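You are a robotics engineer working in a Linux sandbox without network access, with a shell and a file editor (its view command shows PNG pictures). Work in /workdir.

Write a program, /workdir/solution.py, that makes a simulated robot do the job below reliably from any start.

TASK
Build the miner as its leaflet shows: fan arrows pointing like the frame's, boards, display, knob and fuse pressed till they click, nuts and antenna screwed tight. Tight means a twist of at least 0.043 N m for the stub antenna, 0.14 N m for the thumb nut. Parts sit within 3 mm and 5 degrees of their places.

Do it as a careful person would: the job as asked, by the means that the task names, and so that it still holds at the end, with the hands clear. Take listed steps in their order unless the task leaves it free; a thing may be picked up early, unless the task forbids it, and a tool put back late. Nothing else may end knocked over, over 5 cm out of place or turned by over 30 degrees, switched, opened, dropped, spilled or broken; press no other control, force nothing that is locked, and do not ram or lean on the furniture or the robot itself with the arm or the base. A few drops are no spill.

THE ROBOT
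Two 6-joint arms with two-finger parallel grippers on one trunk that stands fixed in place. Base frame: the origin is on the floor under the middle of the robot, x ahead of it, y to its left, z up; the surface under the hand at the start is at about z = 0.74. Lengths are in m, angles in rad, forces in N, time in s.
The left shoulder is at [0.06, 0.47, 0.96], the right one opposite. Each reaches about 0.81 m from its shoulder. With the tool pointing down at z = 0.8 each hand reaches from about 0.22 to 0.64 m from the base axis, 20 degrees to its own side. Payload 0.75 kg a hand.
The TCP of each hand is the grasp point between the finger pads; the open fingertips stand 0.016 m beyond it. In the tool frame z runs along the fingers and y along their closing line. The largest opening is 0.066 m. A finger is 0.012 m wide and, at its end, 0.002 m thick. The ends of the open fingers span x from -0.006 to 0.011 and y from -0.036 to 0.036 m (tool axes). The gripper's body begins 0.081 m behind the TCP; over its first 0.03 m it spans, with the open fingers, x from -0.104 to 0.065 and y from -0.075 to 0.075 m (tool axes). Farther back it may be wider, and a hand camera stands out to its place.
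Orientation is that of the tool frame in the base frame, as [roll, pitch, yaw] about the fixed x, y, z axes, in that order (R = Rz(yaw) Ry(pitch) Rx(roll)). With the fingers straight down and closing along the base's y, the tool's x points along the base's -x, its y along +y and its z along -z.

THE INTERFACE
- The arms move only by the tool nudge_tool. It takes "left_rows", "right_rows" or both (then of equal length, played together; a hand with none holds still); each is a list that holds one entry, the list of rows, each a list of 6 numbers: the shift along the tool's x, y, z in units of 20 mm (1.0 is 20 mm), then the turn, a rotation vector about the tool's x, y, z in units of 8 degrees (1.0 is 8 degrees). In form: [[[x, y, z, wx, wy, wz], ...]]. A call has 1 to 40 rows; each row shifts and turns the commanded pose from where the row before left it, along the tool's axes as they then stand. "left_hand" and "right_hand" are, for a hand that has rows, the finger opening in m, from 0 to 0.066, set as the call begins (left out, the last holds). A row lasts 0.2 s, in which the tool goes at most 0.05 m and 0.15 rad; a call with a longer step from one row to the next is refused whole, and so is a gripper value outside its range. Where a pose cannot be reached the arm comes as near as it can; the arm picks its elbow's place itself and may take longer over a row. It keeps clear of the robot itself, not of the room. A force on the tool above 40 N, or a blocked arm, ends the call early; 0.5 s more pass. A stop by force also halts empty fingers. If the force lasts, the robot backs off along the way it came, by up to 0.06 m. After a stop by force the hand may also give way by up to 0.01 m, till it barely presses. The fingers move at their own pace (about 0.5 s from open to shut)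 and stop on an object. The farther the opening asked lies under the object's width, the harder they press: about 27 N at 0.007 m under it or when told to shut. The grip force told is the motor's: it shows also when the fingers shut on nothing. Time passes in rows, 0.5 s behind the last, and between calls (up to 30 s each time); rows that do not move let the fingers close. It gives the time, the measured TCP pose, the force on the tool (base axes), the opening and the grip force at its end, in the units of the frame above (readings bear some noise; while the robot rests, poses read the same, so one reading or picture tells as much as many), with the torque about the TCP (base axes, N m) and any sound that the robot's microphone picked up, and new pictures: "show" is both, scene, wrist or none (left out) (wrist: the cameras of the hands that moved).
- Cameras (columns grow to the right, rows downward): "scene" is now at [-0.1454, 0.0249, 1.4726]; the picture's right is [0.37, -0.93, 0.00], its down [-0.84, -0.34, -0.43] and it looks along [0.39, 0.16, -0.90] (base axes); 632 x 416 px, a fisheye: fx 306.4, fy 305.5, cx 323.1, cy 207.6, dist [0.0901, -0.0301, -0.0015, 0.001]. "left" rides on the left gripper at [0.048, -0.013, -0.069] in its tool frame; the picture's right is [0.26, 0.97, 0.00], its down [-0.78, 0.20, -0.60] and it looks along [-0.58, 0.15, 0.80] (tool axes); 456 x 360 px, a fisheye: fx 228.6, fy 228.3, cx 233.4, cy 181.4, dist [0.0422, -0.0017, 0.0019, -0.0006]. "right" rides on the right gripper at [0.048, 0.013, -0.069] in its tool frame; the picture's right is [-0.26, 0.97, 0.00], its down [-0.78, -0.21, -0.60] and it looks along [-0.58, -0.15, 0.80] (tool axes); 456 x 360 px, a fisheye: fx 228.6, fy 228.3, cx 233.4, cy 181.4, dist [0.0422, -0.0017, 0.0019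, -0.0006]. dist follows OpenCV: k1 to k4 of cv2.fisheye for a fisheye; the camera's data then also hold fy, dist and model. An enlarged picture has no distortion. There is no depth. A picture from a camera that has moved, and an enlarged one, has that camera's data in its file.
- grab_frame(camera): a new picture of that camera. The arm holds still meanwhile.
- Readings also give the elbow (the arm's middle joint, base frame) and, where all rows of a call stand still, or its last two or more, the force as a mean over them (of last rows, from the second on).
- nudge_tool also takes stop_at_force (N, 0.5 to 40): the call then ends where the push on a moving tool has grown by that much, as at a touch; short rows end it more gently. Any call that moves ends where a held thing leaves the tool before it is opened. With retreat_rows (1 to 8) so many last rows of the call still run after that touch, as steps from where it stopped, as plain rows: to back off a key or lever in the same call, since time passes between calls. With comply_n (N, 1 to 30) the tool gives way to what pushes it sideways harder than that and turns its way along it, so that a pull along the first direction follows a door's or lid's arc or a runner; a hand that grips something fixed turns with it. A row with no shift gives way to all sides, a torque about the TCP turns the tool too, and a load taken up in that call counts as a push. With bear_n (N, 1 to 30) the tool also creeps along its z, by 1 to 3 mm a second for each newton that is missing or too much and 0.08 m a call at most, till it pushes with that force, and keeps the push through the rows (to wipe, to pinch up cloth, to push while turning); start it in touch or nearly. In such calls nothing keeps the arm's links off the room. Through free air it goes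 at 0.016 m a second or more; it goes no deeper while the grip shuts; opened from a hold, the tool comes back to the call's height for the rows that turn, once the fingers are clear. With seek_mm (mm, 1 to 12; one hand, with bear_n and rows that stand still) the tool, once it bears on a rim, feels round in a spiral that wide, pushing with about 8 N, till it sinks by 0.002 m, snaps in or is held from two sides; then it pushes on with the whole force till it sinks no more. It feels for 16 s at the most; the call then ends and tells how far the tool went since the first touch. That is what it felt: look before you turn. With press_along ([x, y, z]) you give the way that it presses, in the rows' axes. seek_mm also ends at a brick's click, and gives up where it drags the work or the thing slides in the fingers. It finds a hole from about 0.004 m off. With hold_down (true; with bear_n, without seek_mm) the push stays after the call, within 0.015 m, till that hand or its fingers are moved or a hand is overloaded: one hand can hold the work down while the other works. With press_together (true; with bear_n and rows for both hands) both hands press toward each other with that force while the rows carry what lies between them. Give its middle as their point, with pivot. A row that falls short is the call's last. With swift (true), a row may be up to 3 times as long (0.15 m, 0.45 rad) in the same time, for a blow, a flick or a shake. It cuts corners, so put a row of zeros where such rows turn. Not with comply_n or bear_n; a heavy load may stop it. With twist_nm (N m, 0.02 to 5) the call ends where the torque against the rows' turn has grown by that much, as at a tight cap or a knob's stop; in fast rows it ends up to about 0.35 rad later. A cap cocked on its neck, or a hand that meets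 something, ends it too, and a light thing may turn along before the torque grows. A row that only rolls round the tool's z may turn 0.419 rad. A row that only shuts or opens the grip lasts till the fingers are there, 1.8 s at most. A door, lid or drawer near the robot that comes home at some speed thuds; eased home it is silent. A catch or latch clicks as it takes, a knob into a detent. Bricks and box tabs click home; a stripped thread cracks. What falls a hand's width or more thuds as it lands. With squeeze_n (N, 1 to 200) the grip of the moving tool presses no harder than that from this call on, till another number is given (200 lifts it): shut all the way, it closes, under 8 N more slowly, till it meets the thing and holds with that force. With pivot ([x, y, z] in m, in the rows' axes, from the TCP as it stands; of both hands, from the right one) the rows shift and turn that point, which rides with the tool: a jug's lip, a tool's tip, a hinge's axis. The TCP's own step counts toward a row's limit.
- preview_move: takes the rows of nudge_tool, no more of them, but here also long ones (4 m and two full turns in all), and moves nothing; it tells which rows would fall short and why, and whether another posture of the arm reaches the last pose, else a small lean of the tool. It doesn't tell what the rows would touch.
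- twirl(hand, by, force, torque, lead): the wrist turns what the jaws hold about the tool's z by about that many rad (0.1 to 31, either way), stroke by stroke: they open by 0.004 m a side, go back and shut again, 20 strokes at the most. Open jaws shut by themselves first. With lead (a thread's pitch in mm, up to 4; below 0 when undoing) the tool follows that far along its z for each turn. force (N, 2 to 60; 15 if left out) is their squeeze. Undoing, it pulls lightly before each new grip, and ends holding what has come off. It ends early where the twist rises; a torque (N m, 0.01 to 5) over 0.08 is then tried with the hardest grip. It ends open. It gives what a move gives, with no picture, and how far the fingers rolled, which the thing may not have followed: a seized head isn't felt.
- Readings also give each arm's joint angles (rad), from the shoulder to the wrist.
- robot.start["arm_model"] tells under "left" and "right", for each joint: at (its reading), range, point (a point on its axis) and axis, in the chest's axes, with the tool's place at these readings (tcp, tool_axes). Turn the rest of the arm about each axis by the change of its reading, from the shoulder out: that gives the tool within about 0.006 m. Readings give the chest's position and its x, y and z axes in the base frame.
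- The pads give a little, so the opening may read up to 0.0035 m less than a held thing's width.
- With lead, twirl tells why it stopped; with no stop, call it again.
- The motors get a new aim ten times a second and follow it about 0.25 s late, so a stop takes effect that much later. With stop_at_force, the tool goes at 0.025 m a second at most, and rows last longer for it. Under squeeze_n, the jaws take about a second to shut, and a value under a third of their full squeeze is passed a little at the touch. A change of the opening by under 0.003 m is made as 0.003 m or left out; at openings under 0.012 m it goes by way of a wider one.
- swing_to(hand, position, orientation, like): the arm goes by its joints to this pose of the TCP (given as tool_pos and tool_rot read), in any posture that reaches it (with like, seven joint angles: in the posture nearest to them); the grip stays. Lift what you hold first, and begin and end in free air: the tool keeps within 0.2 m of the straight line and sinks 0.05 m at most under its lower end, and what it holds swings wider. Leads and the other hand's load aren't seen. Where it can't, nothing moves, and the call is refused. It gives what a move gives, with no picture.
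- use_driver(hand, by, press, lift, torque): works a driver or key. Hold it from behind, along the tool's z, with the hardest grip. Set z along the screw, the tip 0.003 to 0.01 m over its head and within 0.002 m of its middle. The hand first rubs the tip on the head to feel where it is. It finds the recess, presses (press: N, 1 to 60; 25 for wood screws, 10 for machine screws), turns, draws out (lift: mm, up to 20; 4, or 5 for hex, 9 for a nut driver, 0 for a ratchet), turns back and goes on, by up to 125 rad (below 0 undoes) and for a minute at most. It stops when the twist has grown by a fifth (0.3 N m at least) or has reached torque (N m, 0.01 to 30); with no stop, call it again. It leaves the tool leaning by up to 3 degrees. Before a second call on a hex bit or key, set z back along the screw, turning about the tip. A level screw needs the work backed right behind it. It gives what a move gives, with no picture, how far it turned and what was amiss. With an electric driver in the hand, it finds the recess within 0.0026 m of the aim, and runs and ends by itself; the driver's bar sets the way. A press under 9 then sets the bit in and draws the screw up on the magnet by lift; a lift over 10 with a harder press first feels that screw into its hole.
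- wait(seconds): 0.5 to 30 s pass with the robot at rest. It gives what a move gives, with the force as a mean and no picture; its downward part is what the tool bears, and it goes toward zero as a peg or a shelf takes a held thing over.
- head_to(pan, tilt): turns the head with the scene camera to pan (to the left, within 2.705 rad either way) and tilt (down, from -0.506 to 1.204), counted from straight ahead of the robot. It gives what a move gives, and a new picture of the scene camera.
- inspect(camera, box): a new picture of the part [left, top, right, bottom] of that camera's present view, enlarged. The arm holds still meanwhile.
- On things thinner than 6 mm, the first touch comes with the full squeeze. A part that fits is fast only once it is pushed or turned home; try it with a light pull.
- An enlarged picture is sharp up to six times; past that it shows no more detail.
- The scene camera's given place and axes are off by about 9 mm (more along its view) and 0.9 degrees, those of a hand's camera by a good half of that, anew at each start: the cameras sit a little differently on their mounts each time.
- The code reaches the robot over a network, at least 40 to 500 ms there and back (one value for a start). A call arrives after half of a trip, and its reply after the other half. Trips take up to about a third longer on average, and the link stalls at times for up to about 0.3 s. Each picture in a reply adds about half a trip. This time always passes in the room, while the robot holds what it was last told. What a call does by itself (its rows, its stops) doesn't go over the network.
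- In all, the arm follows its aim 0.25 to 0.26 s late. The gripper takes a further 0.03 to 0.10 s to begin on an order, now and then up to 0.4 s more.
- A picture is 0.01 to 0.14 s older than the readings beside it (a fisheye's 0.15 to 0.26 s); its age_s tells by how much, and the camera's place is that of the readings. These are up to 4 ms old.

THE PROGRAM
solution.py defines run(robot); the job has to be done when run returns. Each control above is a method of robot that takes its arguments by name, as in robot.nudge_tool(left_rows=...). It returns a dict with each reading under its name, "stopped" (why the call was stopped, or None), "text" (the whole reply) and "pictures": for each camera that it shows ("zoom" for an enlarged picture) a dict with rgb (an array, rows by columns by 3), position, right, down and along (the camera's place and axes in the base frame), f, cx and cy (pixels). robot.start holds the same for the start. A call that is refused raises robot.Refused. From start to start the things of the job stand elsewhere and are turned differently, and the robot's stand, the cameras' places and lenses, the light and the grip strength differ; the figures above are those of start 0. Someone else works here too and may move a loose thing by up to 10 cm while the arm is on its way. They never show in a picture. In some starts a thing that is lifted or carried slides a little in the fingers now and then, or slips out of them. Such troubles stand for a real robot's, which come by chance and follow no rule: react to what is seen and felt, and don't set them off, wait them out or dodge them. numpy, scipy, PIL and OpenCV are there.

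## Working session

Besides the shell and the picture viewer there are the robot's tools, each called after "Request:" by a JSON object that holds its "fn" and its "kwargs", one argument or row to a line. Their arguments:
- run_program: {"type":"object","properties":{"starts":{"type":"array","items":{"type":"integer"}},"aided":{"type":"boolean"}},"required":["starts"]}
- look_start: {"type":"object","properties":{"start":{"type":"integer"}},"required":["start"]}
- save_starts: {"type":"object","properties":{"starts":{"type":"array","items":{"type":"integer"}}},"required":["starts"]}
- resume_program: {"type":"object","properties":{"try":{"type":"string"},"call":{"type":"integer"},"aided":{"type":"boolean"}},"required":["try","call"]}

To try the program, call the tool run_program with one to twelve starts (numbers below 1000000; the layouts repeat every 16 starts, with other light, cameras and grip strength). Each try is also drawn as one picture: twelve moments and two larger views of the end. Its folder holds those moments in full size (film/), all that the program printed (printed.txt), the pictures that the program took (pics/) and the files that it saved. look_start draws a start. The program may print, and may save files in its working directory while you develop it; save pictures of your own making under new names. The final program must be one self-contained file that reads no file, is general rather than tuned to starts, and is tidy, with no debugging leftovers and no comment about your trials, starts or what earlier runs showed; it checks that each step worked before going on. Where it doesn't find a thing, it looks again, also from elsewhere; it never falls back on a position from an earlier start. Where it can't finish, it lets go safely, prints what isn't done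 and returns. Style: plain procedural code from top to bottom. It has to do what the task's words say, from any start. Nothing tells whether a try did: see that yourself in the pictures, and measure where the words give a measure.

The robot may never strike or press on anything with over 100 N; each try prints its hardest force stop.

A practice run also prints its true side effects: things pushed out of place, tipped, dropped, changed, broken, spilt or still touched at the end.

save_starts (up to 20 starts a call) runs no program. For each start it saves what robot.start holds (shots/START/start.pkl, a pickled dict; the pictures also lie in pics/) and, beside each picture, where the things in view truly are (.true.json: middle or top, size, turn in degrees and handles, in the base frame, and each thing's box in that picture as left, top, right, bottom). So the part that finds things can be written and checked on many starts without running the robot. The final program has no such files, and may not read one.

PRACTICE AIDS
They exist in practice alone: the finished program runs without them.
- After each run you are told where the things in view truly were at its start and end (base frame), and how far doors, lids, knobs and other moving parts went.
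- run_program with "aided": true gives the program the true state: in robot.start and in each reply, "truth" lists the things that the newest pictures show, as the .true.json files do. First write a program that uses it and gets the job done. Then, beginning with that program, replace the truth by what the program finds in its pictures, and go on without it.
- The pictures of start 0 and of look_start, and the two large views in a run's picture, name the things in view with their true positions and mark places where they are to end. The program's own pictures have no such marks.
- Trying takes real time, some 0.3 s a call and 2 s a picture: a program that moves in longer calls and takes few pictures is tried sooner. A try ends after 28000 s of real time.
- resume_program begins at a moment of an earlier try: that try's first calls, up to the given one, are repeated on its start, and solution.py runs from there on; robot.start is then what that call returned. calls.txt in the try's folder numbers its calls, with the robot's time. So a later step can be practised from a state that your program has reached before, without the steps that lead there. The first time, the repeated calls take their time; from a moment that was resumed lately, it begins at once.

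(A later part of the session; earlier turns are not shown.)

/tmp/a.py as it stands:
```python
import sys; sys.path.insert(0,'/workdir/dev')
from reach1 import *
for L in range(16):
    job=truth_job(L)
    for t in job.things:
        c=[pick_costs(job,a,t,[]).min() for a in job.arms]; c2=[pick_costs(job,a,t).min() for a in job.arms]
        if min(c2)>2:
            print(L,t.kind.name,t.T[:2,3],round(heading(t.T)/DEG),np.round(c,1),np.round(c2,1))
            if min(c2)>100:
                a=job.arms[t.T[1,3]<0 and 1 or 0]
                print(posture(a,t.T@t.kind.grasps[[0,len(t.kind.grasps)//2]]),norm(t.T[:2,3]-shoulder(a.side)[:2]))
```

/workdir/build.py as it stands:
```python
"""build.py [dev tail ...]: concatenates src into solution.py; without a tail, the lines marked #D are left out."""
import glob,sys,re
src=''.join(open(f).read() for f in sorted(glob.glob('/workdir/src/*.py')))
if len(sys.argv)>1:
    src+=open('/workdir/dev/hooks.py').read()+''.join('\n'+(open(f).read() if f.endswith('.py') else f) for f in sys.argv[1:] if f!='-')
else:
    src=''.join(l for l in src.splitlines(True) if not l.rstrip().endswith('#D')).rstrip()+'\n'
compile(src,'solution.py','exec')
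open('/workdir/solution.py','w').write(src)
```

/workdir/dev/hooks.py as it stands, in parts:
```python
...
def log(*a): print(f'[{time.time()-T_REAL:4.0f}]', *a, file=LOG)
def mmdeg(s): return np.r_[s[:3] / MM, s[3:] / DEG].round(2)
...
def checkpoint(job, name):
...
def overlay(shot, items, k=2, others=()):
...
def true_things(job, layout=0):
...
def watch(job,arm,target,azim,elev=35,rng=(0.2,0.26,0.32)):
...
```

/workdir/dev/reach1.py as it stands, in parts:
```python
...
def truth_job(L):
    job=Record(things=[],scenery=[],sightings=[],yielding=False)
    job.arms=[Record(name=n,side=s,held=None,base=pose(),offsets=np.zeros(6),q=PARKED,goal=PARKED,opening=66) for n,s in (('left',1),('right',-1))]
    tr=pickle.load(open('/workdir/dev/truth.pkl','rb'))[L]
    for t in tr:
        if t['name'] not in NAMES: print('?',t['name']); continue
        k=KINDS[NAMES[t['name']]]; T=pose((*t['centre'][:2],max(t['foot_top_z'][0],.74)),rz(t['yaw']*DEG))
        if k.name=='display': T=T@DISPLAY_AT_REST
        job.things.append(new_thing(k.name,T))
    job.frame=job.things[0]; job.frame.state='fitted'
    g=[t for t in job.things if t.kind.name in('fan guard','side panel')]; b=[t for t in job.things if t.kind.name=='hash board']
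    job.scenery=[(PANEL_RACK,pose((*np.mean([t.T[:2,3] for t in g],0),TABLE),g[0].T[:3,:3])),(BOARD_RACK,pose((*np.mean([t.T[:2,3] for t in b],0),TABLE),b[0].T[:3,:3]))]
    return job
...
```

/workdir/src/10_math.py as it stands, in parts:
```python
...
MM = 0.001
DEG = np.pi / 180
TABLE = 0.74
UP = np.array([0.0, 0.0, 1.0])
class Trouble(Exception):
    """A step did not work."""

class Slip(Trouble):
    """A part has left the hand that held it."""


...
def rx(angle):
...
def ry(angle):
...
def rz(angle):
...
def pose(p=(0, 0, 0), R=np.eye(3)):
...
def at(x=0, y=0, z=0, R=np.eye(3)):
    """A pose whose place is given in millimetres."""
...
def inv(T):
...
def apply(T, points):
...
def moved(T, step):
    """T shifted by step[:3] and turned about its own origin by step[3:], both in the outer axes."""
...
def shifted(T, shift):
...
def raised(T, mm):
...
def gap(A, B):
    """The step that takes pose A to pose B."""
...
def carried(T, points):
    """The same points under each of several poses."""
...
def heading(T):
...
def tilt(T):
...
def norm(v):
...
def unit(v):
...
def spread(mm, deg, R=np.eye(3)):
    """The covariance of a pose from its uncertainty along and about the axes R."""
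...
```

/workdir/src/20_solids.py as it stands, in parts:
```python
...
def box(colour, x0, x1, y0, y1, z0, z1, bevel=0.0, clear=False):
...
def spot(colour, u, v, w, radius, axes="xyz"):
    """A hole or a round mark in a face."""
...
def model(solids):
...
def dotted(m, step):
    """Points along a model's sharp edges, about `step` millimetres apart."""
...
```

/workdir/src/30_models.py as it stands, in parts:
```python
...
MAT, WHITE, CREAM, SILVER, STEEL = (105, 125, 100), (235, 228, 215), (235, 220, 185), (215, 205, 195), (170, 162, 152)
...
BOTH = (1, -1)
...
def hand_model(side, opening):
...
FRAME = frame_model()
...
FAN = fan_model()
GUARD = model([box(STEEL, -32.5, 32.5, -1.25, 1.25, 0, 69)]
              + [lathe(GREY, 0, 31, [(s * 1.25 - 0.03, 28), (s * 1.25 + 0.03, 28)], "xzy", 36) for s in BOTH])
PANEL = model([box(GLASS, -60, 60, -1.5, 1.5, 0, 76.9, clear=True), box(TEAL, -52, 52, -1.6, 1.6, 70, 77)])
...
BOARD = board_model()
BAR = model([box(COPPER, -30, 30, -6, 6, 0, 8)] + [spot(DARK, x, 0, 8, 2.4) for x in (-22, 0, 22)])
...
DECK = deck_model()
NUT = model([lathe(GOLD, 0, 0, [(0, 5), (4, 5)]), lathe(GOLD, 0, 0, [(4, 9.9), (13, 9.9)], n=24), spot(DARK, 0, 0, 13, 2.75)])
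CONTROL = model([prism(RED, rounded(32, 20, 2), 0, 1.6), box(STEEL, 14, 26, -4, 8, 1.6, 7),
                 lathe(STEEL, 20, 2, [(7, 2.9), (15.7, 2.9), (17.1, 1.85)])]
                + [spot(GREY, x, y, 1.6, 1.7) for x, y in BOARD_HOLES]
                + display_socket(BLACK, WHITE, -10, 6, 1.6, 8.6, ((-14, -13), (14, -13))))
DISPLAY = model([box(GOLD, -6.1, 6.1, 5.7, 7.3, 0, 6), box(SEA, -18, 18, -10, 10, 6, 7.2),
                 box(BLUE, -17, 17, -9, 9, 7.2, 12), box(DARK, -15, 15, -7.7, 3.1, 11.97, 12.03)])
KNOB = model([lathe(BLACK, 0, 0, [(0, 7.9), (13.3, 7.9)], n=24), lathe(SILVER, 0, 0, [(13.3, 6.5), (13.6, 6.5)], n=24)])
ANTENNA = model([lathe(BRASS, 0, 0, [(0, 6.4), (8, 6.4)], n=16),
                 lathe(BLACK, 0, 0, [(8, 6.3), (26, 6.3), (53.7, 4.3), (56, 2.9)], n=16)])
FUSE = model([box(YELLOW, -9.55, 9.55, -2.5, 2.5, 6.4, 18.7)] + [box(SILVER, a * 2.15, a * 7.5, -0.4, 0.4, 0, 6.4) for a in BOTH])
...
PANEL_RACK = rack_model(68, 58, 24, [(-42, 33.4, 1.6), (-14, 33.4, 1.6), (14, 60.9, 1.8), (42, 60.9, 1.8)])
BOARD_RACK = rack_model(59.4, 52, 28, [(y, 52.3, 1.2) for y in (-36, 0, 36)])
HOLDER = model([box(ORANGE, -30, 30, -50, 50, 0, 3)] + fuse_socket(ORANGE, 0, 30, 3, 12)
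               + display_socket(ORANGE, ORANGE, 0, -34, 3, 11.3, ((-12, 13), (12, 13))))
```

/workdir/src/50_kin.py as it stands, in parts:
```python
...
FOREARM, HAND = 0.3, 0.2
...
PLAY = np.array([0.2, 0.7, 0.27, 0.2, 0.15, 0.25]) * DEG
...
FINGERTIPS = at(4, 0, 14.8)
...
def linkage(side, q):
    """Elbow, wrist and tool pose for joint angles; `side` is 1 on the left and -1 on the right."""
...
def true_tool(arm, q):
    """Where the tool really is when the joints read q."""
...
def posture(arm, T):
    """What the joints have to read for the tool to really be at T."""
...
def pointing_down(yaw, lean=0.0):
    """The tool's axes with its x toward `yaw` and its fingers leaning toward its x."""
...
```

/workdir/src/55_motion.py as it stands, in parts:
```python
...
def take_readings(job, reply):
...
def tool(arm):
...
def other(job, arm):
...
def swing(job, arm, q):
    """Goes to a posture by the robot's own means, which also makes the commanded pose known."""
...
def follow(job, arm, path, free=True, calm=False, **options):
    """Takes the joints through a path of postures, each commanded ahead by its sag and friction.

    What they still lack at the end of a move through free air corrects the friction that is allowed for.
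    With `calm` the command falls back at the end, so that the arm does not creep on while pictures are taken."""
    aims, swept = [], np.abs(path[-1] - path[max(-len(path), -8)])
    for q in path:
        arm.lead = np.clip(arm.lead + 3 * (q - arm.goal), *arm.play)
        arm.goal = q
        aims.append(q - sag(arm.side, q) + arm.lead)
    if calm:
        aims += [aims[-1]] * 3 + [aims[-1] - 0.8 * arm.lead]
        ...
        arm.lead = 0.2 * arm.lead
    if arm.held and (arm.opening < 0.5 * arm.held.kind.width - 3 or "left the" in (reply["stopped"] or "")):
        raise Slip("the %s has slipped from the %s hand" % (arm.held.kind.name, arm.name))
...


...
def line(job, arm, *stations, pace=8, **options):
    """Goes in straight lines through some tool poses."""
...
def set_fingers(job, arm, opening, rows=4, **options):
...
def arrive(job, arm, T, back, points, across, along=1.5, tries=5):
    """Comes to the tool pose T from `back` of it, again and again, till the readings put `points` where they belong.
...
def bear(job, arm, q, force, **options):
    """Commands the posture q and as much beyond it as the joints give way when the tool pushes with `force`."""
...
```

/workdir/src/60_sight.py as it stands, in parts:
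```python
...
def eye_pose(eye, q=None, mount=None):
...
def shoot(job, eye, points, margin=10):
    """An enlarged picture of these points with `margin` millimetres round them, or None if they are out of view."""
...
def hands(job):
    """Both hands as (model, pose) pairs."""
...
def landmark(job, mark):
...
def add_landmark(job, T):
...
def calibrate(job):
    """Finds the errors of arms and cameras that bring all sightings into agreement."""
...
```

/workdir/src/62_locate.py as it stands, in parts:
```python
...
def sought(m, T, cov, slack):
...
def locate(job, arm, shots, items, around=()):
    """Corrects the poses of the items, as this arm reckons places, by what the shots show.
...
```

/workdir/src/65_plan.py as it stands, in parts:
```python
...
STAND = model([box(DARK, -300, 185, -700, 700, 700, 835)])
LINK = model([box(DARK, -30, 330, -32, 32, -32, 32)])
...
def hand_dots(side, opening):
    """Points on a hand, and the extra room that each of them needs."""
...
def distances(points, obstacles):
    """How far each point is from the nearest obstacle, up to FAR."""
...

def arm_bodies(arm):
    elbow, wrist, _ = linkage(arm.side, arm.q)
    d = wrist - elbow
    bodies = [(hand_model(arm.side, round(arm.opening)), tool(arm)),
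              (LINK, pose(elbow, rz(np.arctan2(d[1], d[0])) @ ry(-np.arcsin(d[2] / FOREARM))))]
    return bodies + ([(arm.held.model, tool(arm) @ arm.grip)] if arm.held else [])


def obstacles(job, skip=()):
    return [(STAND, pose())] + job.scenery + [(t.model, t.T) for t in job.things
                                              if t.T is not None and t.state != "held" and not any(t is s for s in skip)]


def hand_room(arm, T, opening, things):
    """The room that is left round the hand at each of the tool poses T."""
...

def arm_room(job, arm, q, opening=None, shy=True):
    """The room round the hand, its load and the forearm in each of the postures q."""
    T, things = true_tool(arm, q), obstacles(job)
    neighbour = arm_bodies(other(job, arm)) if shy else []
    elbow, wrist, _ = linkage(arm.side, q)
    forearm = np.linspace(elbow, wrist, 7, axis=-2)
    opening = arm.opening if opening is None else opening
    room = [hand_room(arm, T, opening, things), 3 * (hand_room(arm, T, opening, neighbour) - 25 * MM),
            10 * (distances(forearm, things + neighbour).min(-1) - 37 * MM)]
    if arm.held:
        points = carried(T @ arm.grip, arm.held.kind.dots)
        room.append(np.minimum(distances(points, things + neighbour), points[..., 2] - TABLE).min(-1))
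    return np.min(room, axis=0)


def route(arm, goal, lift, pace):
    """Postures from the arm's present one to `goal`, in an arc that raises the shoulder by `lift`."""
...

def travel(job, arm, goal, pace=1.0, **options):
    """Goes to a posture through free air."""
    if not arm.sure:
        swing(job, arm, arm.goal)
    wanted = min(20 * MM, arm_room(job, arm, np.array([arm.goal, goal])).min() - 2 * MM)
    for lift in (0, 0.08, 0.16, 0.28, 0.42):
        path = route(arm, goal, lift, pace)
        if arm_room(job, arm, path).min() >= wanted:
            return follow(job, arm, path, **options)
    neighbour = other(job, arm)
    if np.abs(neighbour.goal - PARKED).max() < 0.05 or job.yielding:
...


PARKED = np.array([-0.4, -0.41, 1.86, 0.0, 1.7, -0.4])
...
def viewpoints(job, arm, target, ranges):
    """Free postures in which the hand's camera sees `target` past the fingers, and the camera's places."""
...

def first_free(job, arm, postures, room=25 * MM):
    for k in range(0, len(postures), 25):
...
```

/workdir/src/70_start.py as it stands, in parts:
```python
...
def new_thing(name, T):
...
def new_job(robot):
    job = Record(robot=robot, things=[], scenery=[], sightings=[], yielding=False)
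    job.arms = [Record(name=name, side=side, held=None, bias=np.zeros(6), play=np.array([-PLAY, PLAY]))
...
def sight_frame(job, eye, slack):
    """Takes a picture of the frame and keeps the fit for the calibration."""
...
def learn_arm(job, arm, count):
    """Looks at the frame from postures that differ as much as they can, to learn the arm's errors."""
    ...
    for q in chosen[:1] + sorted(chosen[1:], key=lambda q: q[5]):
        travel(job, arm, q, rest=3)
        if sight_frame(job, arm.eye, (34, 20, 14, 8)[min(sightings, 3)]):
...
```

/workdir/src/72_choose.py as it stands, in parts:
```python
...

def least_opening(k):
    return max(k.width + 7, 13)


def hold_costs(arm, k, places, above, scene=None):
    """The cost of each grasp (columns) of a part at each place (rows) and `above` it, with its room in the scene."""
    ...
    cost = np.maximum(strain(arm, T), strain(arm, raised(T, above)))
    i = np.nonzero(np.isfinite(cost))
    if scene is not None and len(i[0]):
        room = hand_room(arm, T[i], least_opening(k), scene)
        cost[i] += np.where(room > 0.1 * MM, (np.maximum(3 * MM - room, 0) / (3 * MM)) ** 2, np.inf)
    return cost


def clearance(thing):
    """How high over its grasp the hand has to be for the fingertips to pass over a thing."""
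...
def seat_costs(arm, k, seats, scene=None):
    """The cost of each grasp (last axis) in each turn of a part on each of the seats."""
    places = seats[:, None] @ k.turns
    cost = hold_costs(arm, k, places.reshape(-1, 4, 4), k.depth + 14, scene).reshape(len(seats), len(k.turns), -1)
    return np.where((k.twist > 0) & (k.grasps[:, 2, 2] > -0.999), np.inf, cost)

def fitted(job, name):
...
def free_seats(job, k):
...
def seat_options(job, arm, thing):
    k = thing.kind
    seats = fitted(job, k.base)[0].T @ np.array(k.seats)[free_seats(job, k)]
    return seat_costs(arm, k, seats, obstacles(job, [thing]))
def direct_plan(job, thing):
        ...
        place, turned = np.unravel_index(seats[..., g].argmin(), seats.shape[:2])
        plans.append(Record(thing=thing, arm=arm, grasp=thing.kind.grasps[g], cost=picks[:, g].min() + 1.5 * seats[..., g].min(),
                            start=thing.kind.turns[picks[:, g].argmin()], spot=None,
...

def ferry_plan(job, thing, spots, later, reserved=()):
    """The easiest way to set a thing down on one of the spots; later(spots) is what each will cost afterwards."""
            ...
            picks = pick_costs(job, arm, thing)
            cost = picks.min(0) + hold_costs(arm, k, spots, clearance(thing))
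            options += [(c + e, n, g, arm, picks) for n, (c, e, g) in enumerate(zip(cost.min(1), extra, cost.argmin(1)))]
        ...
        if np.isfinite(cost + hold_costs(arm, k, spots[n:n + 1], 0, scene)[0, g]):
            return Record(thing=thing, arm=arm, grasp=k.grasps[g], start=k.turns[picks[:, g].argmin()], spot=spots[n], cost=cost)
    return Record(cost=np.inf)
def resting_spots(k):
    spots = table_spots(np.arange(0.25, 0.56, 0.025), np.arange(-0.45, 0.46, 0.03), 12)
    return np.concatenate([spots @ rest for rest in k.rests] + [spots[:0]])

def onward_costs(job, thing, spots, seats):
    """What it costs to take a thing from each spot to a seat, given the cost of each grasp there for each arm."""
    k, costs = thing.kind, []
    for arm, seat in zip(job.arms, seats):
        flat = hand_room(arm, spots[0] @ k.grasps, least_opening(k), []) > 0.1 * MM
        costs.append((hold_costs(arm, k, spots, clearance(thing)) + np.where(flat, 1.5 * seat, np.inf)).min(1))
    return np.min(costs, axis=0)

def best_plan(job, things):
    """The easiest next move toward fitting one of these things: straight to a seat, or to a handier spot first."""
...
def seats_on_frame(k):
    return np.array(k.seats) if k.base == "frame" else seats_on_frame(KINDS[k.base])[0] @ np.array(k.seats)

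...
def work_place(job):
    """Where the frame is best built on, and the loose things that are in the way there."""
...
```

```bash
cd /workdir; cat > src/52_kinds.py <<'E'
# ---------------------------------------------------------------- how each part is held and where it belongs

LEANS = (0, -10, 10, -20, 20, -30, 30, -38, 38, -46, 46)


def grasps(width, x, y, z, closings, leans=LEANS, ahead=0.0, lying=pose(), fine=True):
    """Grasps with the fingertips over (x, y) and their lowest corner at the height z of a part at the pose `lying`.

    Those that are not `fine` serve only to move it on the table."""
    return [(inv(lying) @ at(x, y, z + 5 * abs(np.sin(lean * DEG)), pointing_down(yaw * DEG, lean * DEG))
             @ at(ahead) @ inv(FINGERTIPS), width, fine) for yaw in closings for lean in leans]


def kind(name, m, holds, turns=1, base=None, seats=(), depth=0, pins=((0, 0, 0),), drop=0, rests=(pose(),), push=0, twist=0):
    """A sort of part, which looks the same after each of `turns` even turns and lies on the table at the poses `rests`.

    It goes to the `seats` on its `base`, where its `pins` enter `depth` millimetres higher up. There it is let go
    `drop` millimetres short, or it needs a push or a twist."""
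    poses, widths, fine = map(np.array, zip(*holds))
    return Record(name=name, model=m, dots=dotted(m, 6), grasps=poses, widths=widths, fine=fine, base=base,
                  seats=np.array(seats), turns=at(R=rz(np.arange(turns) * 2 * np.pi / turns)), depth=depth,
                  pins=np.array(pins) * MM, drop=drop, rests=rests, push=push, twist=twist)


FUSE_FLAT = at(0, 12.5, 2.5, rx(90 * DEG))
DISPLAY_AT_REST = at(0, 0, -2.1, rx(21.3 * DEG))
KINDS = {k.name: k for k in (
    kind("frame", FRAME, grasps(7.6, 0, 0, 9, (0, 180), LEANS[:5])),
    kind("fan", FAN, grasps(20, 0, 0, 45, (90, -90)), 1, "frame", [at(a * 66.55, 0, 14) for a in BOTH], 70,
         ((0, -30, 0), (0, 30, 0)), drop=1),
    kind("fan guard", GUARD, grasps(2.5, 0, 0, 59, (0,), LEANS[:7]), 2, "frame",
         [at(a * 80.7, 0, 14, rz(90 * DEG)) for a in BOTH], 70, ((-32, 0, 0), (32, 0, 0)), drop=4, rests=()),
    kind("hash board", BOARD, grasps(1.7, -5, 0, 51, (0, 180), LEANS[:5]), 1, "frame", [at(0, y, 8) for y in (0, 22, -22)], 39,
         ((-51, 0, 7), (51, 0, 7)), rests=(), push=34),
    kind("bus bar", BAR, grasps(12, 0, 0, 1.5, (0,)), 2, "frame", [at(a * 30, 0, 72.3, rz(90 * DEG)) for a in BOTH], 7.7,
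         ((-22, 0, 0), (22, 0, 0))),
    kind("side panel", PANEL, grasps(3.2, 0, 0, 63, (0,), LEANS[:9]), 2, "frame", [at(0, a * 39.5, 6.2) for a in BOTH], 77.8,
         ((-60, 0, 0), (60, 0, 0)), drop=2, rests=()),
    kind("deck", DECK, grasps(7.6, 0, 30, 14, (0, 180)), 1, "frame", [at(0, 0, 84)], 8.4, ((-70, -38, 0), (70, 38, 0))),
    kind("thumb nut", NUT, grasps(19.8, 0, 0, 3, (0,), ahead=2.5), 18, "frame", [at(a * 70, a * 38, 86) for a in BOTH], 6.4,
         twist=0.14),
    kind("control board", CONTROL, grasps(6, -10, 6, 2.6, (0, 180), LEANS[:7]), 1, "deck", [at(-6, -16, 8)], 4.5,
         ((-28, 16, 0), (28, -16, 0)), push=30),
    kind("display", DISPLAY, grasps(36, 0, 3, 4.5, (90, -90))
         + grasps(20, 0, -2.8, 1.5, (0, 180), lying=DISPLAY_AT_REST, fine=False), 1, "control board", [at(-10, -0.5, 2.6)], 6,
         ((-6, 6.5, 0), (6, 6.5, 0)), rests=(DISPLAY_AT_REST,), push=30),
    kind("knob", KNOB, grasps(15.8, 0, 0, 3, (0,), ahead=1), 18, "control board", [at(20, 2, 8)], 9.1, push=30),
    kind("antenna", ANTENNA, grasps(12.6, 0, 0, 11, (0,), ahead=2.5), 18, "deck", [at(-64, 24, 5)], 5.3, twist=0.043),
    kind("fuse", FUSE, grasps(5, 0, 0, 9, (0,), LEANS[:5]) + grasps(19.1, 0, 0, 9, (90,), LEANS[:5])
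         + grasps(19.1, 0, 1, 0.7, (90, -90), lying=FUSE_FLAT), 2, "deck", [at(59, -22, 5.5)], 6.5, ((-7, 0, 0), (7, 0, 0)),
         rests=(FUSE_FLAT,), push=30))}


E
python3 - <<'E'
s=open('/workdir/src/72_choose.py').read()
s=s.replace('''def least_opening(k):
    return max(k.width + 7, 13)


''','''def least_opening(width):
    return max(width + 7, 13)


''')
s=s.replace('''    i = np.nonzero(np.isfinite(cost))
    if scene is not None and len(i[0]):
        room = hand_room(arm, T[i], least_opening(k), scene)
        cost[i] += np.where(room > 0.1 * MM, (np.maximum(3 * MM - room, 0) / (3 * MM)) ** 2, np.inf)
    return cost
''','''    for width in np.unique(k.widths) if scene is not None else ():
        i = np.nonzero(np.isfinite(cost) & (k.widths == width))
        if len(i[0]):
            room = hand_room(arm, T[i], least_opening(width), scene)
            cost[i] += np.where(room > 0.1 * MM, (np.maximum(3 * MM - room, 0) / (3 * MM)) ** 2, np.inf)
    return cost + 2.0 * ~k.fine
''')
s=s.replace('''    places = seats[:, None] @ k.turns
''','''    places = raised(seats[:, None] @ k.turns, k.drop)
''')
s=s.replace("np.where((k.twist > 0) & (k.grasps[:, 2, 2] > -0.999), np.inf, cost)","np.where(~k.fine | ((k.twist > 0) & (k.grasps[:, 2, 2] > -0.999)), np.inf, cost)")
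s=s.replace("np.array(k.seats)[free","k.seats[free").replace('return np.array(k.seats) if k.base == "frame" else seats_on_frame(KINDS[k.base])[0] @ np.array(k.seats)','return k.seats if k.base == "frame" else seats_on_frame(KINDS[k.base])[0] @ k.seats')
s=s.replace("grasp=thing.kind.grasps[g], cost","grasp=g, cost").replace("grasp=k.grasps[g], start","grasp=g, start")
s=s.replace('''        flat = hand_room(arm, spots[0] @ k.grasps, least_opening(k), []) > 0.1 * MM
        costs.append((hold_costs(arm, k, spots, clearance(thing)) + np.where(flat, 1.5 * seat, np.inf)).min(1))
''','''        costs.append((spot_costs(arm, thing, spots) + 1.5 * seat).min(1))
''').replace("    k, costs = thing.kind, []\n","    costs = []\n")
s=s.replace("cost = picks.min(0) + hold_costs(arm, k, spots, clearance(thing))","cost = picks.min(0) + spot_costs(arm, thing, spots)")
s=s.replace('''def ferry_plan(''','''def spot_costs(arm, thing, spots):
    """The cost of each grasp (columns) of a thing on each spot (rows) of a bare table."""
    k = thing.kind
    body = hand_dots(arm.side, round(least_opening(k.widths.max())))
    heights = (carried(k.grasps, body[0]) @ spots[:, 2, :3].T.round(3)[:, :1])[..., 0] + spots[0, 2, 3] - TABLE - body[1]
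    return np.where(heights.min(1) > 0.1 * MM, hold_costs(arm, k, spots, clearance(thing)), np.inf)


def ferry_plan(''')
s=s.replace('''    body = hand_dots(arm.side, round(least_opening(k.widths.max())))
    heights = (carried(k.grasps, body[0]) @ spots[:, 2, :3].T.round(3)[:, :1])[..., 0] + spots[0, 2, 3] - TABLE - body[1]
    return np.where(heights.min(1) > 0.1 * MM, hold_costs(arm, k, spots, clearance(thing)), np.inf)
''','''    room = np.array([hand_room(arm, spots[0] @ G, least_opening(width), []) for G, width in zip(k.grasps, k.widths)])
    return np.where(room > 0.1 * MM, hold_costs(arm, k, spots, clearance(thing)), np.inf)
''')
s=s.replace('''    return np.concatenate([spots @ rest for rest in k.rests] + [spots[:0]])''','''    return spots @ k.rests[0] if k.rests else spots[:0]''')
open('/workdir/src/72_choose.py','w').write(s)
s=open('/workdir/src/55_motion.py').read()
s=s.replace("arm.opening < 0.5 * arm.held.kind.width - 3 or","arm.opening < arm.width - 6 or")
open('/workdir/src/55_motion.py','w').write(s)
s=open('/workdir/src/65_plan.py').read()
s=s.replace('''    return [(STAND, pose())] + job.scenery + [(t.model, t.T) for t in job.things
                                              if t.T is not None and t.state != "held" and not any(t is s for s in skip)]
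''','''    return [(STAND, pose())] + job.scenery + known_things(job, skip)
''').replace('''def obstacles(job''','''def known_things(job, skip=()):
    return job.fixtures + [(t.model, t.T) for t in job.things if t.state != "held" and not any(t is s for s in skip)]


def obstacles(job''')
s=s.replace('''def arm_bodies(arm):
    elbow, wrist, _ = linkage(arm.side, arm.q)
    d = wrist - elbow
    bodies = [(hand_model(arm.side, round(arm.opening)), tool(arm)),
              (LINK, pose(elbow, rz(np.arctan2(d[1], d[0])) @ ry(-np.arcsin(d[2] / FOREARM))))]
    return bodies + ([(arm.held.model, tool(arm) @ arm.grip)] if arm.held else [])
''','''def arm_bodies(arm, q):
    elbow, wrist, _ = linkage(arm.side, q)
    d, T = wrist - elbow, true_tool(arm, q)
    bodies = [(hand_model(arm.side, round(arm.opening)), T),
              (LINK, pose(elbow, rz(np.arctan2(d[1], d[0])) @ ry(-np.arcsin(d[2] / FOREARM))))]
    return bodies + ([(arm.held.model, T @ arm.grip)] if arm.held else [])
''')
s=s.replace('''def arm_room(job, arm, q, opening=None, shy=True):
    """The room round the hand, its load and the forearm in each of the postures q."""
    T, things = true_tool(arm, q), obstacles(job)
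    neighbour = arm_bodies(other(job, arm)) if shy else []
    elbow, wrist, _ = linkage(arm.side, q)
    forearm = np.linspace(elbow, wrist, 7, axis=-2)
    opening = arm.opening if opening is None else opening
    room = [hand_room(arm, T, opening, things), 3 * (hand_room(arm, T, opening, neighbour) - 25 * MM),
            10 * (distances(forearm, things + neighbour).min(-1) - 37 * MM)]
    if arm.held:
        points = carried(T @ arm.grip, arm.held.kind.dots)
        room.append(np.minimum(distances(points, things + neighbour), points[..., 2] - TABLE).min(-1))
    return np.min(room, axis=0)
''','''def room_between(arm, q, opening, bodies):
    """The room, scaled to compare with other rooms, that an arm in each of the postures q leaves to the other arm's bodies."""
    elbow, wrist, _ = linkage(arm.side, q)
    dots, extra = hand_dots(arm.side, round(opening))
    hand = (distances(carried(true_tool(arm, q), dots[::3]), bodies) - extra[::3]).min(-1)
    return np.minimum(3 * (hand - 25 * MM), 10 * (distances(np.linspace(elbow, wrist, 7, axis=-2), bodies).min(-1) - 37 * MM))


def arm_room(job, arm, q, opening=None, busy=()):
    """The room round the hand, its load and the forearm in each of the postures q; the other arm may also go to `busy`."""
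    T, things, second = true_tool(arm, q), obstacles(job), other(job, arm)
    neighbour = [body for p in (second.q, *busy) for body in arm_bodies(second, p)]
    elbow, wrist, _ = linkage(arm.side, q)
    opening = arm.opening if opening is None else opening
    room = [hand_room(arm, T, opening, things), room_between(arm, q, opening, neighbour),
            10 * (distances(np.linspace(elbow, wrist, 7, axis=-2), things).min(-1) - 37 * MM)]
    if arm.held:
        points = carried(T @ arm.grip, arm.held.kind.dots)
        room.append(np.minimum(distances(points, things + neighbour), points[..., 2] - TABLE).min(-1))
    return np.min(room, axis=0)
''')
s=s.replace('''def travel(job, arm, goal, pace=1.0, **options):
    """Goes to a posture through free air."""
    if not arm.sure:
        swing(job, arm, arm.goal)
    wanted = min(20 * MM, arm_room(job, arm, np.array([arm.goal, goal])).min() - 2 * MM)
    for lift in (0, 0.08, 0.16, 0.28, 0.42):
        path = route(arm, goal, lift, pace)
        if arm_room(job, arm, path).min() >= wanted:
            return follow(job, arm, path, **options)
''','''def make_way(job, arm, postures):
    """Parks the other arm if it stands near any of these postures."""
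    second = other(job, arm)
    if room_between(arm, np.array(postures), 66, arm_bodies(second, second.q)).min() < 20 * MM:
        travel(job, second, PARKED)


def travel(job, arm, goal, pace=1.4, **options):
    """Goes to a posture through free air."""
    if not arm.sure:
        swing(job, arm, arm.goal)
    if np.abs(goal - arm.goal).max() < 1e-3 and not options:
        return None
    opening = max(arm.opening, options.get("opening", 0))
    wanted = min(20 * MM, arm_room(job, arm, np.array([arm.goal, goal]), opening).min() - 2 * MM)
    for lift in (0, 0.08, 0.16, 0.28, 0.42):
        path = route(arm, goal, lift, pace)
        if arm_room(job, arm, np.r_[path, (path[1:] + path[:-1]) / 2], opening).min() >= wanted:
            return follow(job, arm, path, **options)
''')
s=s[:s.index('def first_free')]+'''def watch(job, arm, points, busy):
    """Brings a hand's camera to where it sees some points from the side, while the other arm works in the postures `busy`."""
    target, second = points.mean(0), other(job, arm)
    postures, places = viewpoints(job, arm, target, (0.17, 0.22, 0.28, 0.36))
    d, behind = unit(places - target), unit((eye_pose(job.head)[:3, 3] - target) * (1, 1, 0))
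    cost = (((np.arcsin(d[:, 2]) - 30 * DEG) / (15 * DEG)) ** 2 + 1.5 * (d @ behind) ** 2 + 10 * norm(places - target)
            + 0.3 * norm(postures - arm.goal))
    order = np.argsort(cost)[:250]
    sight = unit(places[order, None] - points)[:, :, None] * np.geomspace(8 * MM, 0.16, 12)[:, None] + points[:, None]
    blocked = (distances(sight, obstacles(job) + arm_bodies(second, busy[0])) < 0).any(-1).mean(-1)
    order = order[np.argsort(cost[order] + 4 * blocked)]
    for k in range(0, len(order), 25):
        free = order[k:k + 25][arm_room(job, arm, postures[order[k:k + 25]], busy=busy) > 22 * MM]
        if len(free):
            log('  watch', d[free[0]], norm(places[free[0]] - target), cost[free[0]])  #D
            return travel(job, arm, postures[free[0]], calm=True)
    return travel(job, arm, PARKED)


'''
open('/workdir/src/65_plan.py','w').write(s)
s=open('/workdir/src/70_start.py').read()
s=s.replace("things=[], scenery=[],","things=[], fixtures=[], scenery=[],").replace("travel(job, arm, q, rest=3)","travel(job, arm, q, calm=True)")
open('/workdir/src/70_start.py','w').write(s)
s=open('/workdir/src/10_math.py').read()
s=s.replace('''class Slip(Trouble):''','''class Lost(Trouble):
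    """A thing is not where it was last seen."""


class Slip(Lost):''')
open('/workdir/src/10_math.py','w').write(s)
E
cat > src/75_handle.py <<'E'
# ---------------------------------------------------------------- picking up and setting down

def on_table(k, T):
    """The pose in which a thing seen at T rests on the bare table, or T itself if it lies on something."""
    for rest in k.rests:
        for turned in k.turns[:2]:
            upright = T @ inv(rest @ turned)
            if tilt(upright) < 3 * DEG and abs(upright[2, 3] - TABLE) < 4 * MM:
                return pose((*upright[:2, 3], TABLE), rz(heading(upright))) @ rest @ turned
    return T


def look_at(job, arm, thing):
    """Where a loose thing is, by the camera of the hand that is over it."""
    level = 0.5 if on_table(thing.kind, thing.T) is not thing.T else 2.5
    shot, T = shoot(job, arm.eye, apply(thing.T, thing.model.outline), 9), thing.T
    for slack in (12, 4) if shot else ():
        item = sought(thing.model, T, spread((slack / 2, slack / 2, 1.5), (level, level, slack / 2)), slack)
        locate(job, arm, [shot], [item], known_things(job, [thing]))
        T = item.T
        if slack < 5 and item.score > 0.42:
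            return T
    raise Lost("the %s is not where it was" % thing.kind.name)


def widest_opening(job, arm, T, width, skip, most=20):
    """How wide the fingers may be opened about a thing at the tool pose T."""
    scene = obstacles(job, skip)
    openings = [min(o, 66) for o in np.linspace(width + most, least_opening(width), 4)]
    rooms = [distances(carried(T, hand_dots(arm.side, round(o))[0]), scene).min() for o in openings]
    return next((o for o, room in zip(openings, rooms) if room > min(4 * MM, rooms[-1] - 0.5 * MM)), openings[-1])


def way_out(T):
    """The direction nearest to straight up in which the fingers slide off a thing."""
    return unit(UP - T[2, 1] * T[:3, 1])


def pick(job, plan):
    arm, thing, k = plan.arm, plan.thing, plan.thing.kind
    grasp, width, height = k.grasps[plan.grasp], k.widths[plan.grasp], clearance(thing)
    thing.T = thing.T @ plan.start
    T = thing.T @ grasp
    over = posture(arm, shifted(T, height * MM * way_out(T)))
    make_way(job, arm, [over, posture(arm, T)])
    travel(job, arm, over, calm=True, opening=widest_opening(job, arm, true_tool(arm, over), width, [], 45))
    seen = look_at(job, arm, thing)
    shift, thing.T = gap(thing.T, seen), on_table(k, seen)
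    if len(k.turns) > 2:
        seen = pose(seen[:3, 3], thing.T[:3, :3] @ rz(-shift[5]))
    T = seen @ grasp
    opening = widest_opening(job, arm, thing.T @ grasp, width, [thing])
    line(job, arm, shifted(T, (height - 8) * MM * way_out(T)), opening=opening)
    arm.bias = 1.2 * MM * np.r_[-UP, 0, 0, 0]
    arrive(job, arm, T, 9 * MM * way_out(T), FINGERTIPS[:3, 3] + np.array([[-10, 0, 0], [10, 0, 0]]) * MM, 1.3, 1.0, 4)
    actual = gap(pose(), inv(T) @ tool(arm))
    set_fingers(job, arm, 0)
    log('  gripped', k.name, round(arm.opening, 1), 'of', width, arm.squeeze, mmdeg(actual))  #D
    if not width - 4.5 < arm.opening < width + 1.5:
        let_go(job, arm, opening, height)
        raise Lost("the fingers missed the %s" % k.name)
    arm.held, arm.width, thing.state = thing, width, "held"
    arm.grip = inv(grasp @ moved(pose(), actual * (1, 0, 1, 0, 1, 0)))
    line(job, arm, raised(true_tool(arm, arm.goal), 38), pace=6, free=False)


def let_go(job, arm, opening, height):
    arm.held = None
    set_fingers(job, arm, opening, rows=3)
    line(job, arm, shifted(tool(arm), height * MM * way_out(tool(arm))), pace=6, free=False)


def in_hand(arm):
    return sought(arm.held.model, tool(arm) @ arm.grip, spread((2.5, 1, 2.5), (2, 4, 2), tool(arm)[:3, :3]), 6)


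def set_down(job, arm, spot):
    thing = arm.held
    over = posture(arm, raised(spot, 28) @ inv(arm.grip))
    make_way(job, arm, [over, posture(arm, spot @ inv(arm.grip))])
    travel(job, arm, over, pace=1.0, calm=True)
    part = in_hand(arm)
    shots = [shoot(job, eye, apply(part.T, thing.model.outline)) for eye in (arm.eye, job.head)]
    locate(job, arm, [s for s in shots if s], [part])
    if part.score > 0.4:
        arm.grip = inv(tool(arm)) @ part.T
    T = spot @ inv(arm.grip)
    sunk = max(0, (true_tool(arm, arm.goal) - tool(arm))[2, 3] / MM)
    line(job, arm, raised(T, 6 + sunk), raised(T, sunk - 4), pace=4, free=False)
    line(job, arm, raised(T, -3), pace=2, free=False)
    thing.T, thing.state = pose((*(tool(arm) @ arm.grip)[:2, 3], spot[2, 3]), spot[:3, :3]), "loose"
    let_go(job, arm, widest_opening(job, arm, T, arm.width, [thing], 14), clearance(thing))


# ---------------------------------------------------------------- fitting a part

def move_assembly(job, base, T):
    """Takes over a new sighting of one fitted thing for all of them."""
    frame = T @ inv(base.T) @ job.frame.T
    change = pose((*frame[:2, 3], TABLE), rz(heading(frame))) @ inv(job.frame.T)
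    for thing in job.things:
        if thing.state == "fitted":
            thing.T = change @ thing.T


def measure(job, work, part, slack):
    """Looks at a part and at its seat with all three cameras. Gives the part's pose on the seat."""
    k, base = work.thing.kind, work.base
    mouth = raised(work.local @ work.seat, min(k.depth, max(0, (part.T - work.local @ work.seat)[2, 3] / MM)))
    points = np.vstack([apply(part.T, k.model.outline), apply(mouth, k.model.outline[::2])])
    shots = [shoot(job, eye, points, 26) for eye in (other(job, work.arm).eye, job.head, work.arm.eye)]
    target = sought(base.model, work.local, spread((slack / 2, slack / 2, 1.2), (0.4, 0.4, slack / 5)), slack)
    change = work.local @ inv(base.T)
    around = [(t.model, change @ t.T) for t in job.things if t.state == "fitted" and t is not base and t is not work.thing]
    for _ in range(2):
        locate(job, work.arm, [s for s in shots if s], [part, target], around)
        if max(norm(item.step[:3]) / MM + norm(item.step[3:]) / DEG for item in (part, target)) < 2.5:
            break
        part.slack = target.slack = 3
    if target.score < 0.4:
        raise Lost("the %s is not where it was" % base.kind.name)
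    move_assembly(job, base, target.T)
    work.local = target.T
    return inv(work.local @ work.seat) @ part.T


def measure_held(job, work, slack):
    arm = work.arm
    part = in_hand(arm)
    placed_at = measure(job, work, part, slack)
    if part.score < 0.33:
        raise Trouble("the %s is not seen in the hand" % work.thing.kind.name)
    log('  grip change', mmdeg(gap(pose(), inv(tool(arm) @ arm.grip) @ part.T)), 'on seat', mmdeg(gap(pose(), placed_at)))  #D
    if len(work.thing.kind.turns) > 2:
        part.T = part.T @ at(R=rz(-heading(inv(tool(arm) @ arm.grip) @ part.T)))
    arm.grip = inv(tool(arm)) @ part.T
    return placed_at


def over_seat(work, mm):
    """The tool pose that holds the part so high over its seat."""
    return raised(work.local @ work.seat, mm) @ inv(work.arm.grip)


def pin_errors(k, placed_at):
    """How far the worst pin is beside its place, and how high the highest is over it, in millimetres."""
    error = (apply(placed_at, k.pins) - k.pins) / MM
    return norm(error[:, :2]).max(), error[:, 2].max()


def enter(job, work):
    """Lines the held part up over its seat and dips it in, gently and as often as it takes."""
    arm, k = work.arm, work.thing.kind
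    arm.bias = 1.2 * MM * np.r_[-UP, 0, 0, 0]
    for attempt in range(9):
        T = over_seat(work, k.depth + 3)
        arrive(job, arm, T, 9 * MM * UP, apply(arm.grip, k.pins), 0.6, 2.0, 6)
        line(job, arm, raised(true_tool(arm, arm.goal), (T - tool(arm))[2, 3] / MM - 3 - min(5, k.depth)), pace=3, free=False)
        log('  poke', attempt, pin_errors(k, inv(work.local @ work.seat) @ tool(arm) @ arm.grip), arm.force)  #D
        aside, height = pin_errors(k, measure_held(job, work, 3))
        log('  poked', aside, height - k.depth)  #D
        if height < k.depth - 2.2 or (height < k.depth - 1 and aside < 0.7):
            return
        line(job, arm, raised(true_tool(arm, arm.goal), 8), pace=4, free=False)
    raise Trouble("the %s does not go in" % k.name)


def lower(job, work, height):
    """Slides the held part down in its guides. Gives how much it lacks of being `height` over its seat."""
    arm = work.arm
    while True:
        left = (tool(arm) - over_seat(work, height))[2, 3] / MM
        step = min(left, 22)
        if left < 0.6:
            return left
        sunk = (tool(arm) - true_tool(arm, arm.goal))[2, 3] / MM
        line(job, arm, moved(over_seat(work, height + left - step - np.clip(sunk, 0.5, 2)), arm.bias * (1, 1, 0, 1, 1, 1)),
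             pace=5, free=False)
        lack = (tool(arm) - over_seat(work, height))[2, 3] / MM
        log('  lower', round(left, 1), '->', round(lack, 1), mmdeg(gap(over_seat(work, height), tool(arm))), arm.force)  #D
        if step == left or lack > left - step + 5:
            return lack


def press(job, arm, most):
    """Pushes down, harder and harder, till it clicks."""
    q, clicked = arm.q.copy(), False
    for force in np.arange(10, most + 1, 6):
        start = tool(arm)[2, 3]
        reply = bear(job, arm, posture(arm, raised(true_tool(arm, q), (start - true_tool(arm, q)[2, 3]) / MM)), -force * UP, rest=2)
        clicked = "click" in reply["text"]
        log('  press', force, mmdeg(gap(true_tool(arm, q), tool(arm))), arm.force, clicked)  #D
        if clicked or reply["stopped"]:
            break
    if arm.sure:
        arm.goal, arm.lead = posture(arm, raised(true_tool(arm, q), (tool(arm) - true_tool(arm, q))[2, 3] / MM)), np.zeros(6)
        bear(job, arm, arm.goal, 0 * UP)
    return clicked


def fit_part(job, plan):
    arm, thing, k = plan.arm, plan.thing, plan.thing.kind
    base = fitted(job, k.base)[0]
    work = Record(arm=arm, thing=thing, base=base, local=base.T, seat=k.seats[plan.place] @ plan.turned)
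    busy = [posture(arm, over_seat(work, mm)) for mm in (k.depth + 12, 0, k.depth / 2, k.depth + 40)]
    make_way(job, arm, busy)
    travel(job, arm, posture(arm, over_seat(work, k.depth + 30)), pace=1.0, rest=0)
    line(job, arm, over_seat(work, k.depth + 12), pace=5, calm=True)
    watch(job, other(job, arm), apply(raised(work.local @ work.seat, k.depth + 5), k.pins), busy)
    stage(job, 'hover', work)  #D
    measure_held(job, work, 6)
    enter(job, work)
    stage(job, 'entered', work)  #D
    finish_part(job, work, plan.place)


def finish_part(job, work, place):
    arm, thing, k = work.arm, work.thing, work.thing.kind
    lower(job, work, k.drop)
    if k.push:
        press(job, arm, k.push)
    if k.twist:
        screw(job, work)
    thing.T, thing.state, thing.place = work.base.T @ work.seat, "fitted", place
    let_go(job, arm, widest_opening(job, arm, over_seat(work, k.drop), arm.width, [thing], 12), max(clearance(thing), 40))
    part = sought(k.model, work.local @ work.seat, spread(2, 2), 5)
    placed_at = measure(job, work, part, 4)
    log('  FITTED', k.name, mmdeg(gap(pose(), placed_at)), round(part.score, 2))  #D


def carry_out(job, plan):
    log('PLAN', plan.thing.kind.name, plan.arm.name, 'grasp', plan.grasp, 'cost', round(plan.cost, 1), None if plan.spot is None else plan.spot[:2, 3])  #D
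    pick(job, plan)
    if plan.spot is None:
        fit_part(job, plan)
    else:
        set_down(job, plan.arm, plan.spot)


def bring_frame(job):
    """Moves the frame to where both hands reach it, first clearing that place."""
    place, in_the_way = work_place(job)
    if place is None:
        return
    for thing in in_the_way:
        carry_out(job, ferry_plan(job, thing, resting_spots(thing.kind), lambda spots: handy(job, thing, spots), [(FRAME, place)]))
    carry_out(job, ferry_plan(job, job.frame, place[None], lambda spots: np.zeros(1)))
    job.frame.state = "fitted"


def handy(job, thing, spots):
    return np.min([spot_costs(arm, thing, spots).min(1) for arm in job.arms], axis=0)


E
cat >> dev/hooks.py <<'E'
def log_locate(job, shots, items, terms, around):
    for j, it in enumerate(items):
        log('    locate', j, mmdeg(it.step), ' '.join(f'{s.eye.name[0]}:{t.found.score:.2f}/{t.found.count}/w{t.weight:.1f}' for s, t in zip(shots, terms[j::len(items)])))
    ims=[]
    for k, s in enumerate(shots):
        ims.append(overlay(s, [(t.item.model, t.found.T) for t in terms[k*len(items):(k+1)*len(items)]], 1.25, list(around) + hands(job)))
    NPIC[0] += 1; cv2.imwrite(f'o{NPIC[0]:03d}_c{job.calls}.jpg', np.hstack(ims)[..., ::-1])
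    pickle.dump(dict(shots=[dict(picture=dict(rgb=s.rgb, f=s.f, cx=s.centre[0], cy=s.centre[1]), T=s.T, eye=s.eye.name) for s in shots],
        items=[(NAME_OF.get(len(i.model.corners)), i.T, i.step) for i in items], around=[(NAME_OF.get(len(m.corners)), T) for m, T in around], hands=[(a.side, a.opening, tool(a)) for a in job.arms]), open(f's{NPIC[0]:03d}.pkl', 'wb'))
NAME_OF={len(k.model.corners):k.name for k in KINDS.values()}
def stage(job, name, work=None):
    job.work = work; checkpoint(job, f'{job.calls:04d}_{name}')
def restore(robot, path):
    job = Record(**pickle.load(open(glob.glob('/workdir/runs/'+path)[0], 'rb'))); job.robot = robot; take_readings(job, robot.start)
    for t in job.things: t.kind = KINDS[t.kind.name]; t.model = t.kind.model
    return job
import glob
E
python3 /tmp/a.py 2>&1 | grep -v '^ *\['; sed -i 's/job=Record(things=\[\],/job=Record(fixtures=[],things=[],/' dev/reach1.py; python3 /tmp/a.py 2>&1 | grep -v '^ *\['; ls dev/*.pkl; grep -n "rack" dev/pmodels.py | head
```

```text
Traceback (most recent call last):
  File "/tmp/a.py", line 6, in <module>
    c=[pick_costs(job,a,t,[]).min() for a in job.arms]; c2=[pick_costs(job,a,t).min() for a in job.arms]
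                                                            ~~~~~~~~~~^^^^^^^^^
  File "/workdir/src/72_choose.py", line 37, in pick_costs
    scene = obstacles(job, [thing]) if scene is None else scene
            ~~~~~~~~~^^^^^^^^^^^^^^
  File "/workdir/src/65_plan.py", line 43, in obstacles
    return [(STAND, pose())] + job.scenery + known_things(job, skip)
                                             ~~~~~~~~~~~~^^^^^^^^^^^
  File "/workdir/src/65_plan.py", line 39, in known_things
    return job.fixtures + [(t.model, t.T) for t in job.things if t.state != "held" and not any(t is s for s in skip)]
           ^^^^^^^^^^^^
AttributeError: 'types.SimpleNamespace' object has no attribute 'fixtures'
0 bus bar [ 0.508 -0.003] 111 [1.7 inf] [inf inf]
0 bus bar [0.516 0.052] -116 [inf 3.1] [inf inf]
2 thumb nut [0.494 0.003] -164 [0.8 1. ] [4.1 2.3]
3 hash board [0.202 0.307] -96 [0.2 inf] [inf inf]
3 display [ 0.63  -0.198] 19 [inf 2.9] [inf 2.9]
5 bus bar [ 0.727 -0.369] -134 [inf 3.7] [inf 3.7]
5 bus bar [ 0.612 -0.078] 17 [inf 2.4] [inf inf]
5 thumb nut [0.601 0.014] -155 [3.7 inf] [inf inf]
8 control board [ 0.511 -0.023] -13 [1.9 inf] [inf inf]
9 bus bar [ 0.376 -0.04 ] -52 [0.5 0.3] [inf inf]
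10 bus bar [ 0.532 -0.063] 97 [inf 2.2] [inf 2.2]
11 deck [ 0.525 -0.048] -90 [inf  3.] [inf  3.]
12 bus bar [0.55  0.016] -123 [inf 2.9] [inf 2.9]
13 thumb nut [0.607 0.029] 90 [3.2 inf] [3.7 inf]
dev/Tdc.pkl
dev/Tsmall.pkl
dev/cal011.pkl
dev/gauge008.pkl
dev/par_antenna.pkl
dev/par_board.pkl
dev/par_ctrl.pkl
dev/par_deck.pkl
dev/par_display.pkl
dev/par_fingers.pkl
dev/par_frame.pkl
dev/par_frame2.pkl
dev/par_fuse.pkl
dev/par_guard.pkl
dev/par_holder.pkl
dev/par_knob.pkl
dev/par_nut.pkl
dev/par_panel.pkl
dev/par_rack1.pkl
dev/par_rack2.pkl
dev/sfm008.pkl
dev/sfm009.pkl
dev/truth.pkl
69:def rack1(p): return [box(PLATE,-p.x,p.x,-p.y,p.y,0,p.t)]+[s for y,r in ((-42,p.r0),(-14,p.r0),(14,p.r1),(42,p.r1)) for s in posts(y,r,p)]
70:P['rack1']=dict(x=68,y=58,t=3,h=23,r0=33.3,r1=60.8,back=4,lip=4,w=5,g=2)
71:def rack2(p): return [box(PLATE,-p.x,p.x,p.y0,p.y1,0,p.t)]+[s for y in (-36,0,36) for s in posts(y,p.r0,p)]
72:P['rack2']=dict(x=59.5,y0=-52,y1=52,t=3,h=28,r0=52.3,back=4,lip=4,w=5,g=1.8)
```

```bash
cd /workdir; cat > dev/t_l0.py <<'E'
def layout0(robot):
    job = Record(**pickle.load(open('/workdir/runs/020_start0/cp_cal.pkl', 'rb'))); job.robot = robot; take_readings(job, robot.start)
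    for a in job.arms: a.play = np.array([-PLAY, PLAY]); a.bias = np.zeros(6)
    NAMES={'miner frame':'frame','case fan':'fan','fan guard':'fan guard','copper bus bar':'bus bar','side panel':'side panel','top deck':'deck','hash board':'hash board','thumb nut':'thumb nut','control board':'control board'}
    job.things = []
    for n, T in true_things(job):
        if n == 'hash board': T = T @ at(0, 0, 0, rx(2.8*DEG)); T[2,3]=TABLE+5*MM
        if n in('fan guard','side panel'): T[2,3]=TABLE+5*MM
        job.things.append(new_thing(NAMES[n], T))
    S = pickle.load(open('/workdir/dev/Tsmall.pkl', 'rb'))
    for n in ('knob', 'antenna', 'display'): job.things.append(new_thing(n, on_table(KINDS[n], S[n])))
    job.things.append(new_thing('fuse', pose((.2517, -.147, TABLE), rz(96.8*DEG)) @ FUSE_FLAT))
    job.frame = job.things[0]; job.frame.state = 'fitted'; job.frame.T = landmark(job, 0)
    A = landmark(job, 0) @ inv(true_things(job)[0][1])
    job.fixtures = [(PANEL_RACK, A @ at(444, 283, 740, rz(-96*DEG))), (BOARD_RACK, A @ at(248, 243, 740, rz(-103*DEG))), (HOLDER, S['holder'])]
    job.scenery = [(model([box(WHITE, 630, 800, -120, 330, 740, 1050)]), pose()), (model([box(WHITE, -25, 25, -12, 12, 0, 14)]), at(357, -187, 740, rz(-62*DEG)))]
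    return job
def assemble(job, names):
    for n in names:
        while free_seats(job, KINDS[n]):
            carry_out(job, best_plan(job, [t for t in job.things if t.kind.name == n and t.state == 'loose']))
            stage(job, n.replace(' ', ''))
E
cat > /tmp/t.py <<'E'
def run(robot):
    job = layout0(robot)
    bring_frame(job)
    stage(job, 'moved')
    job.mark = add_landmark(job, job.frame.T)
    sight_frame(job, job.head, 10)
    for arm in job.arms: learn_arm(job, arm, 4)
    log(calibrate(job)); job.frame.T = landmark(job, job.mark)
    stage(job, 'cal2')
    assemble(job, ['fan'])
E
python3 build.py dev/t_l0.py /tmp/t.py
```

```text
(no output)
```

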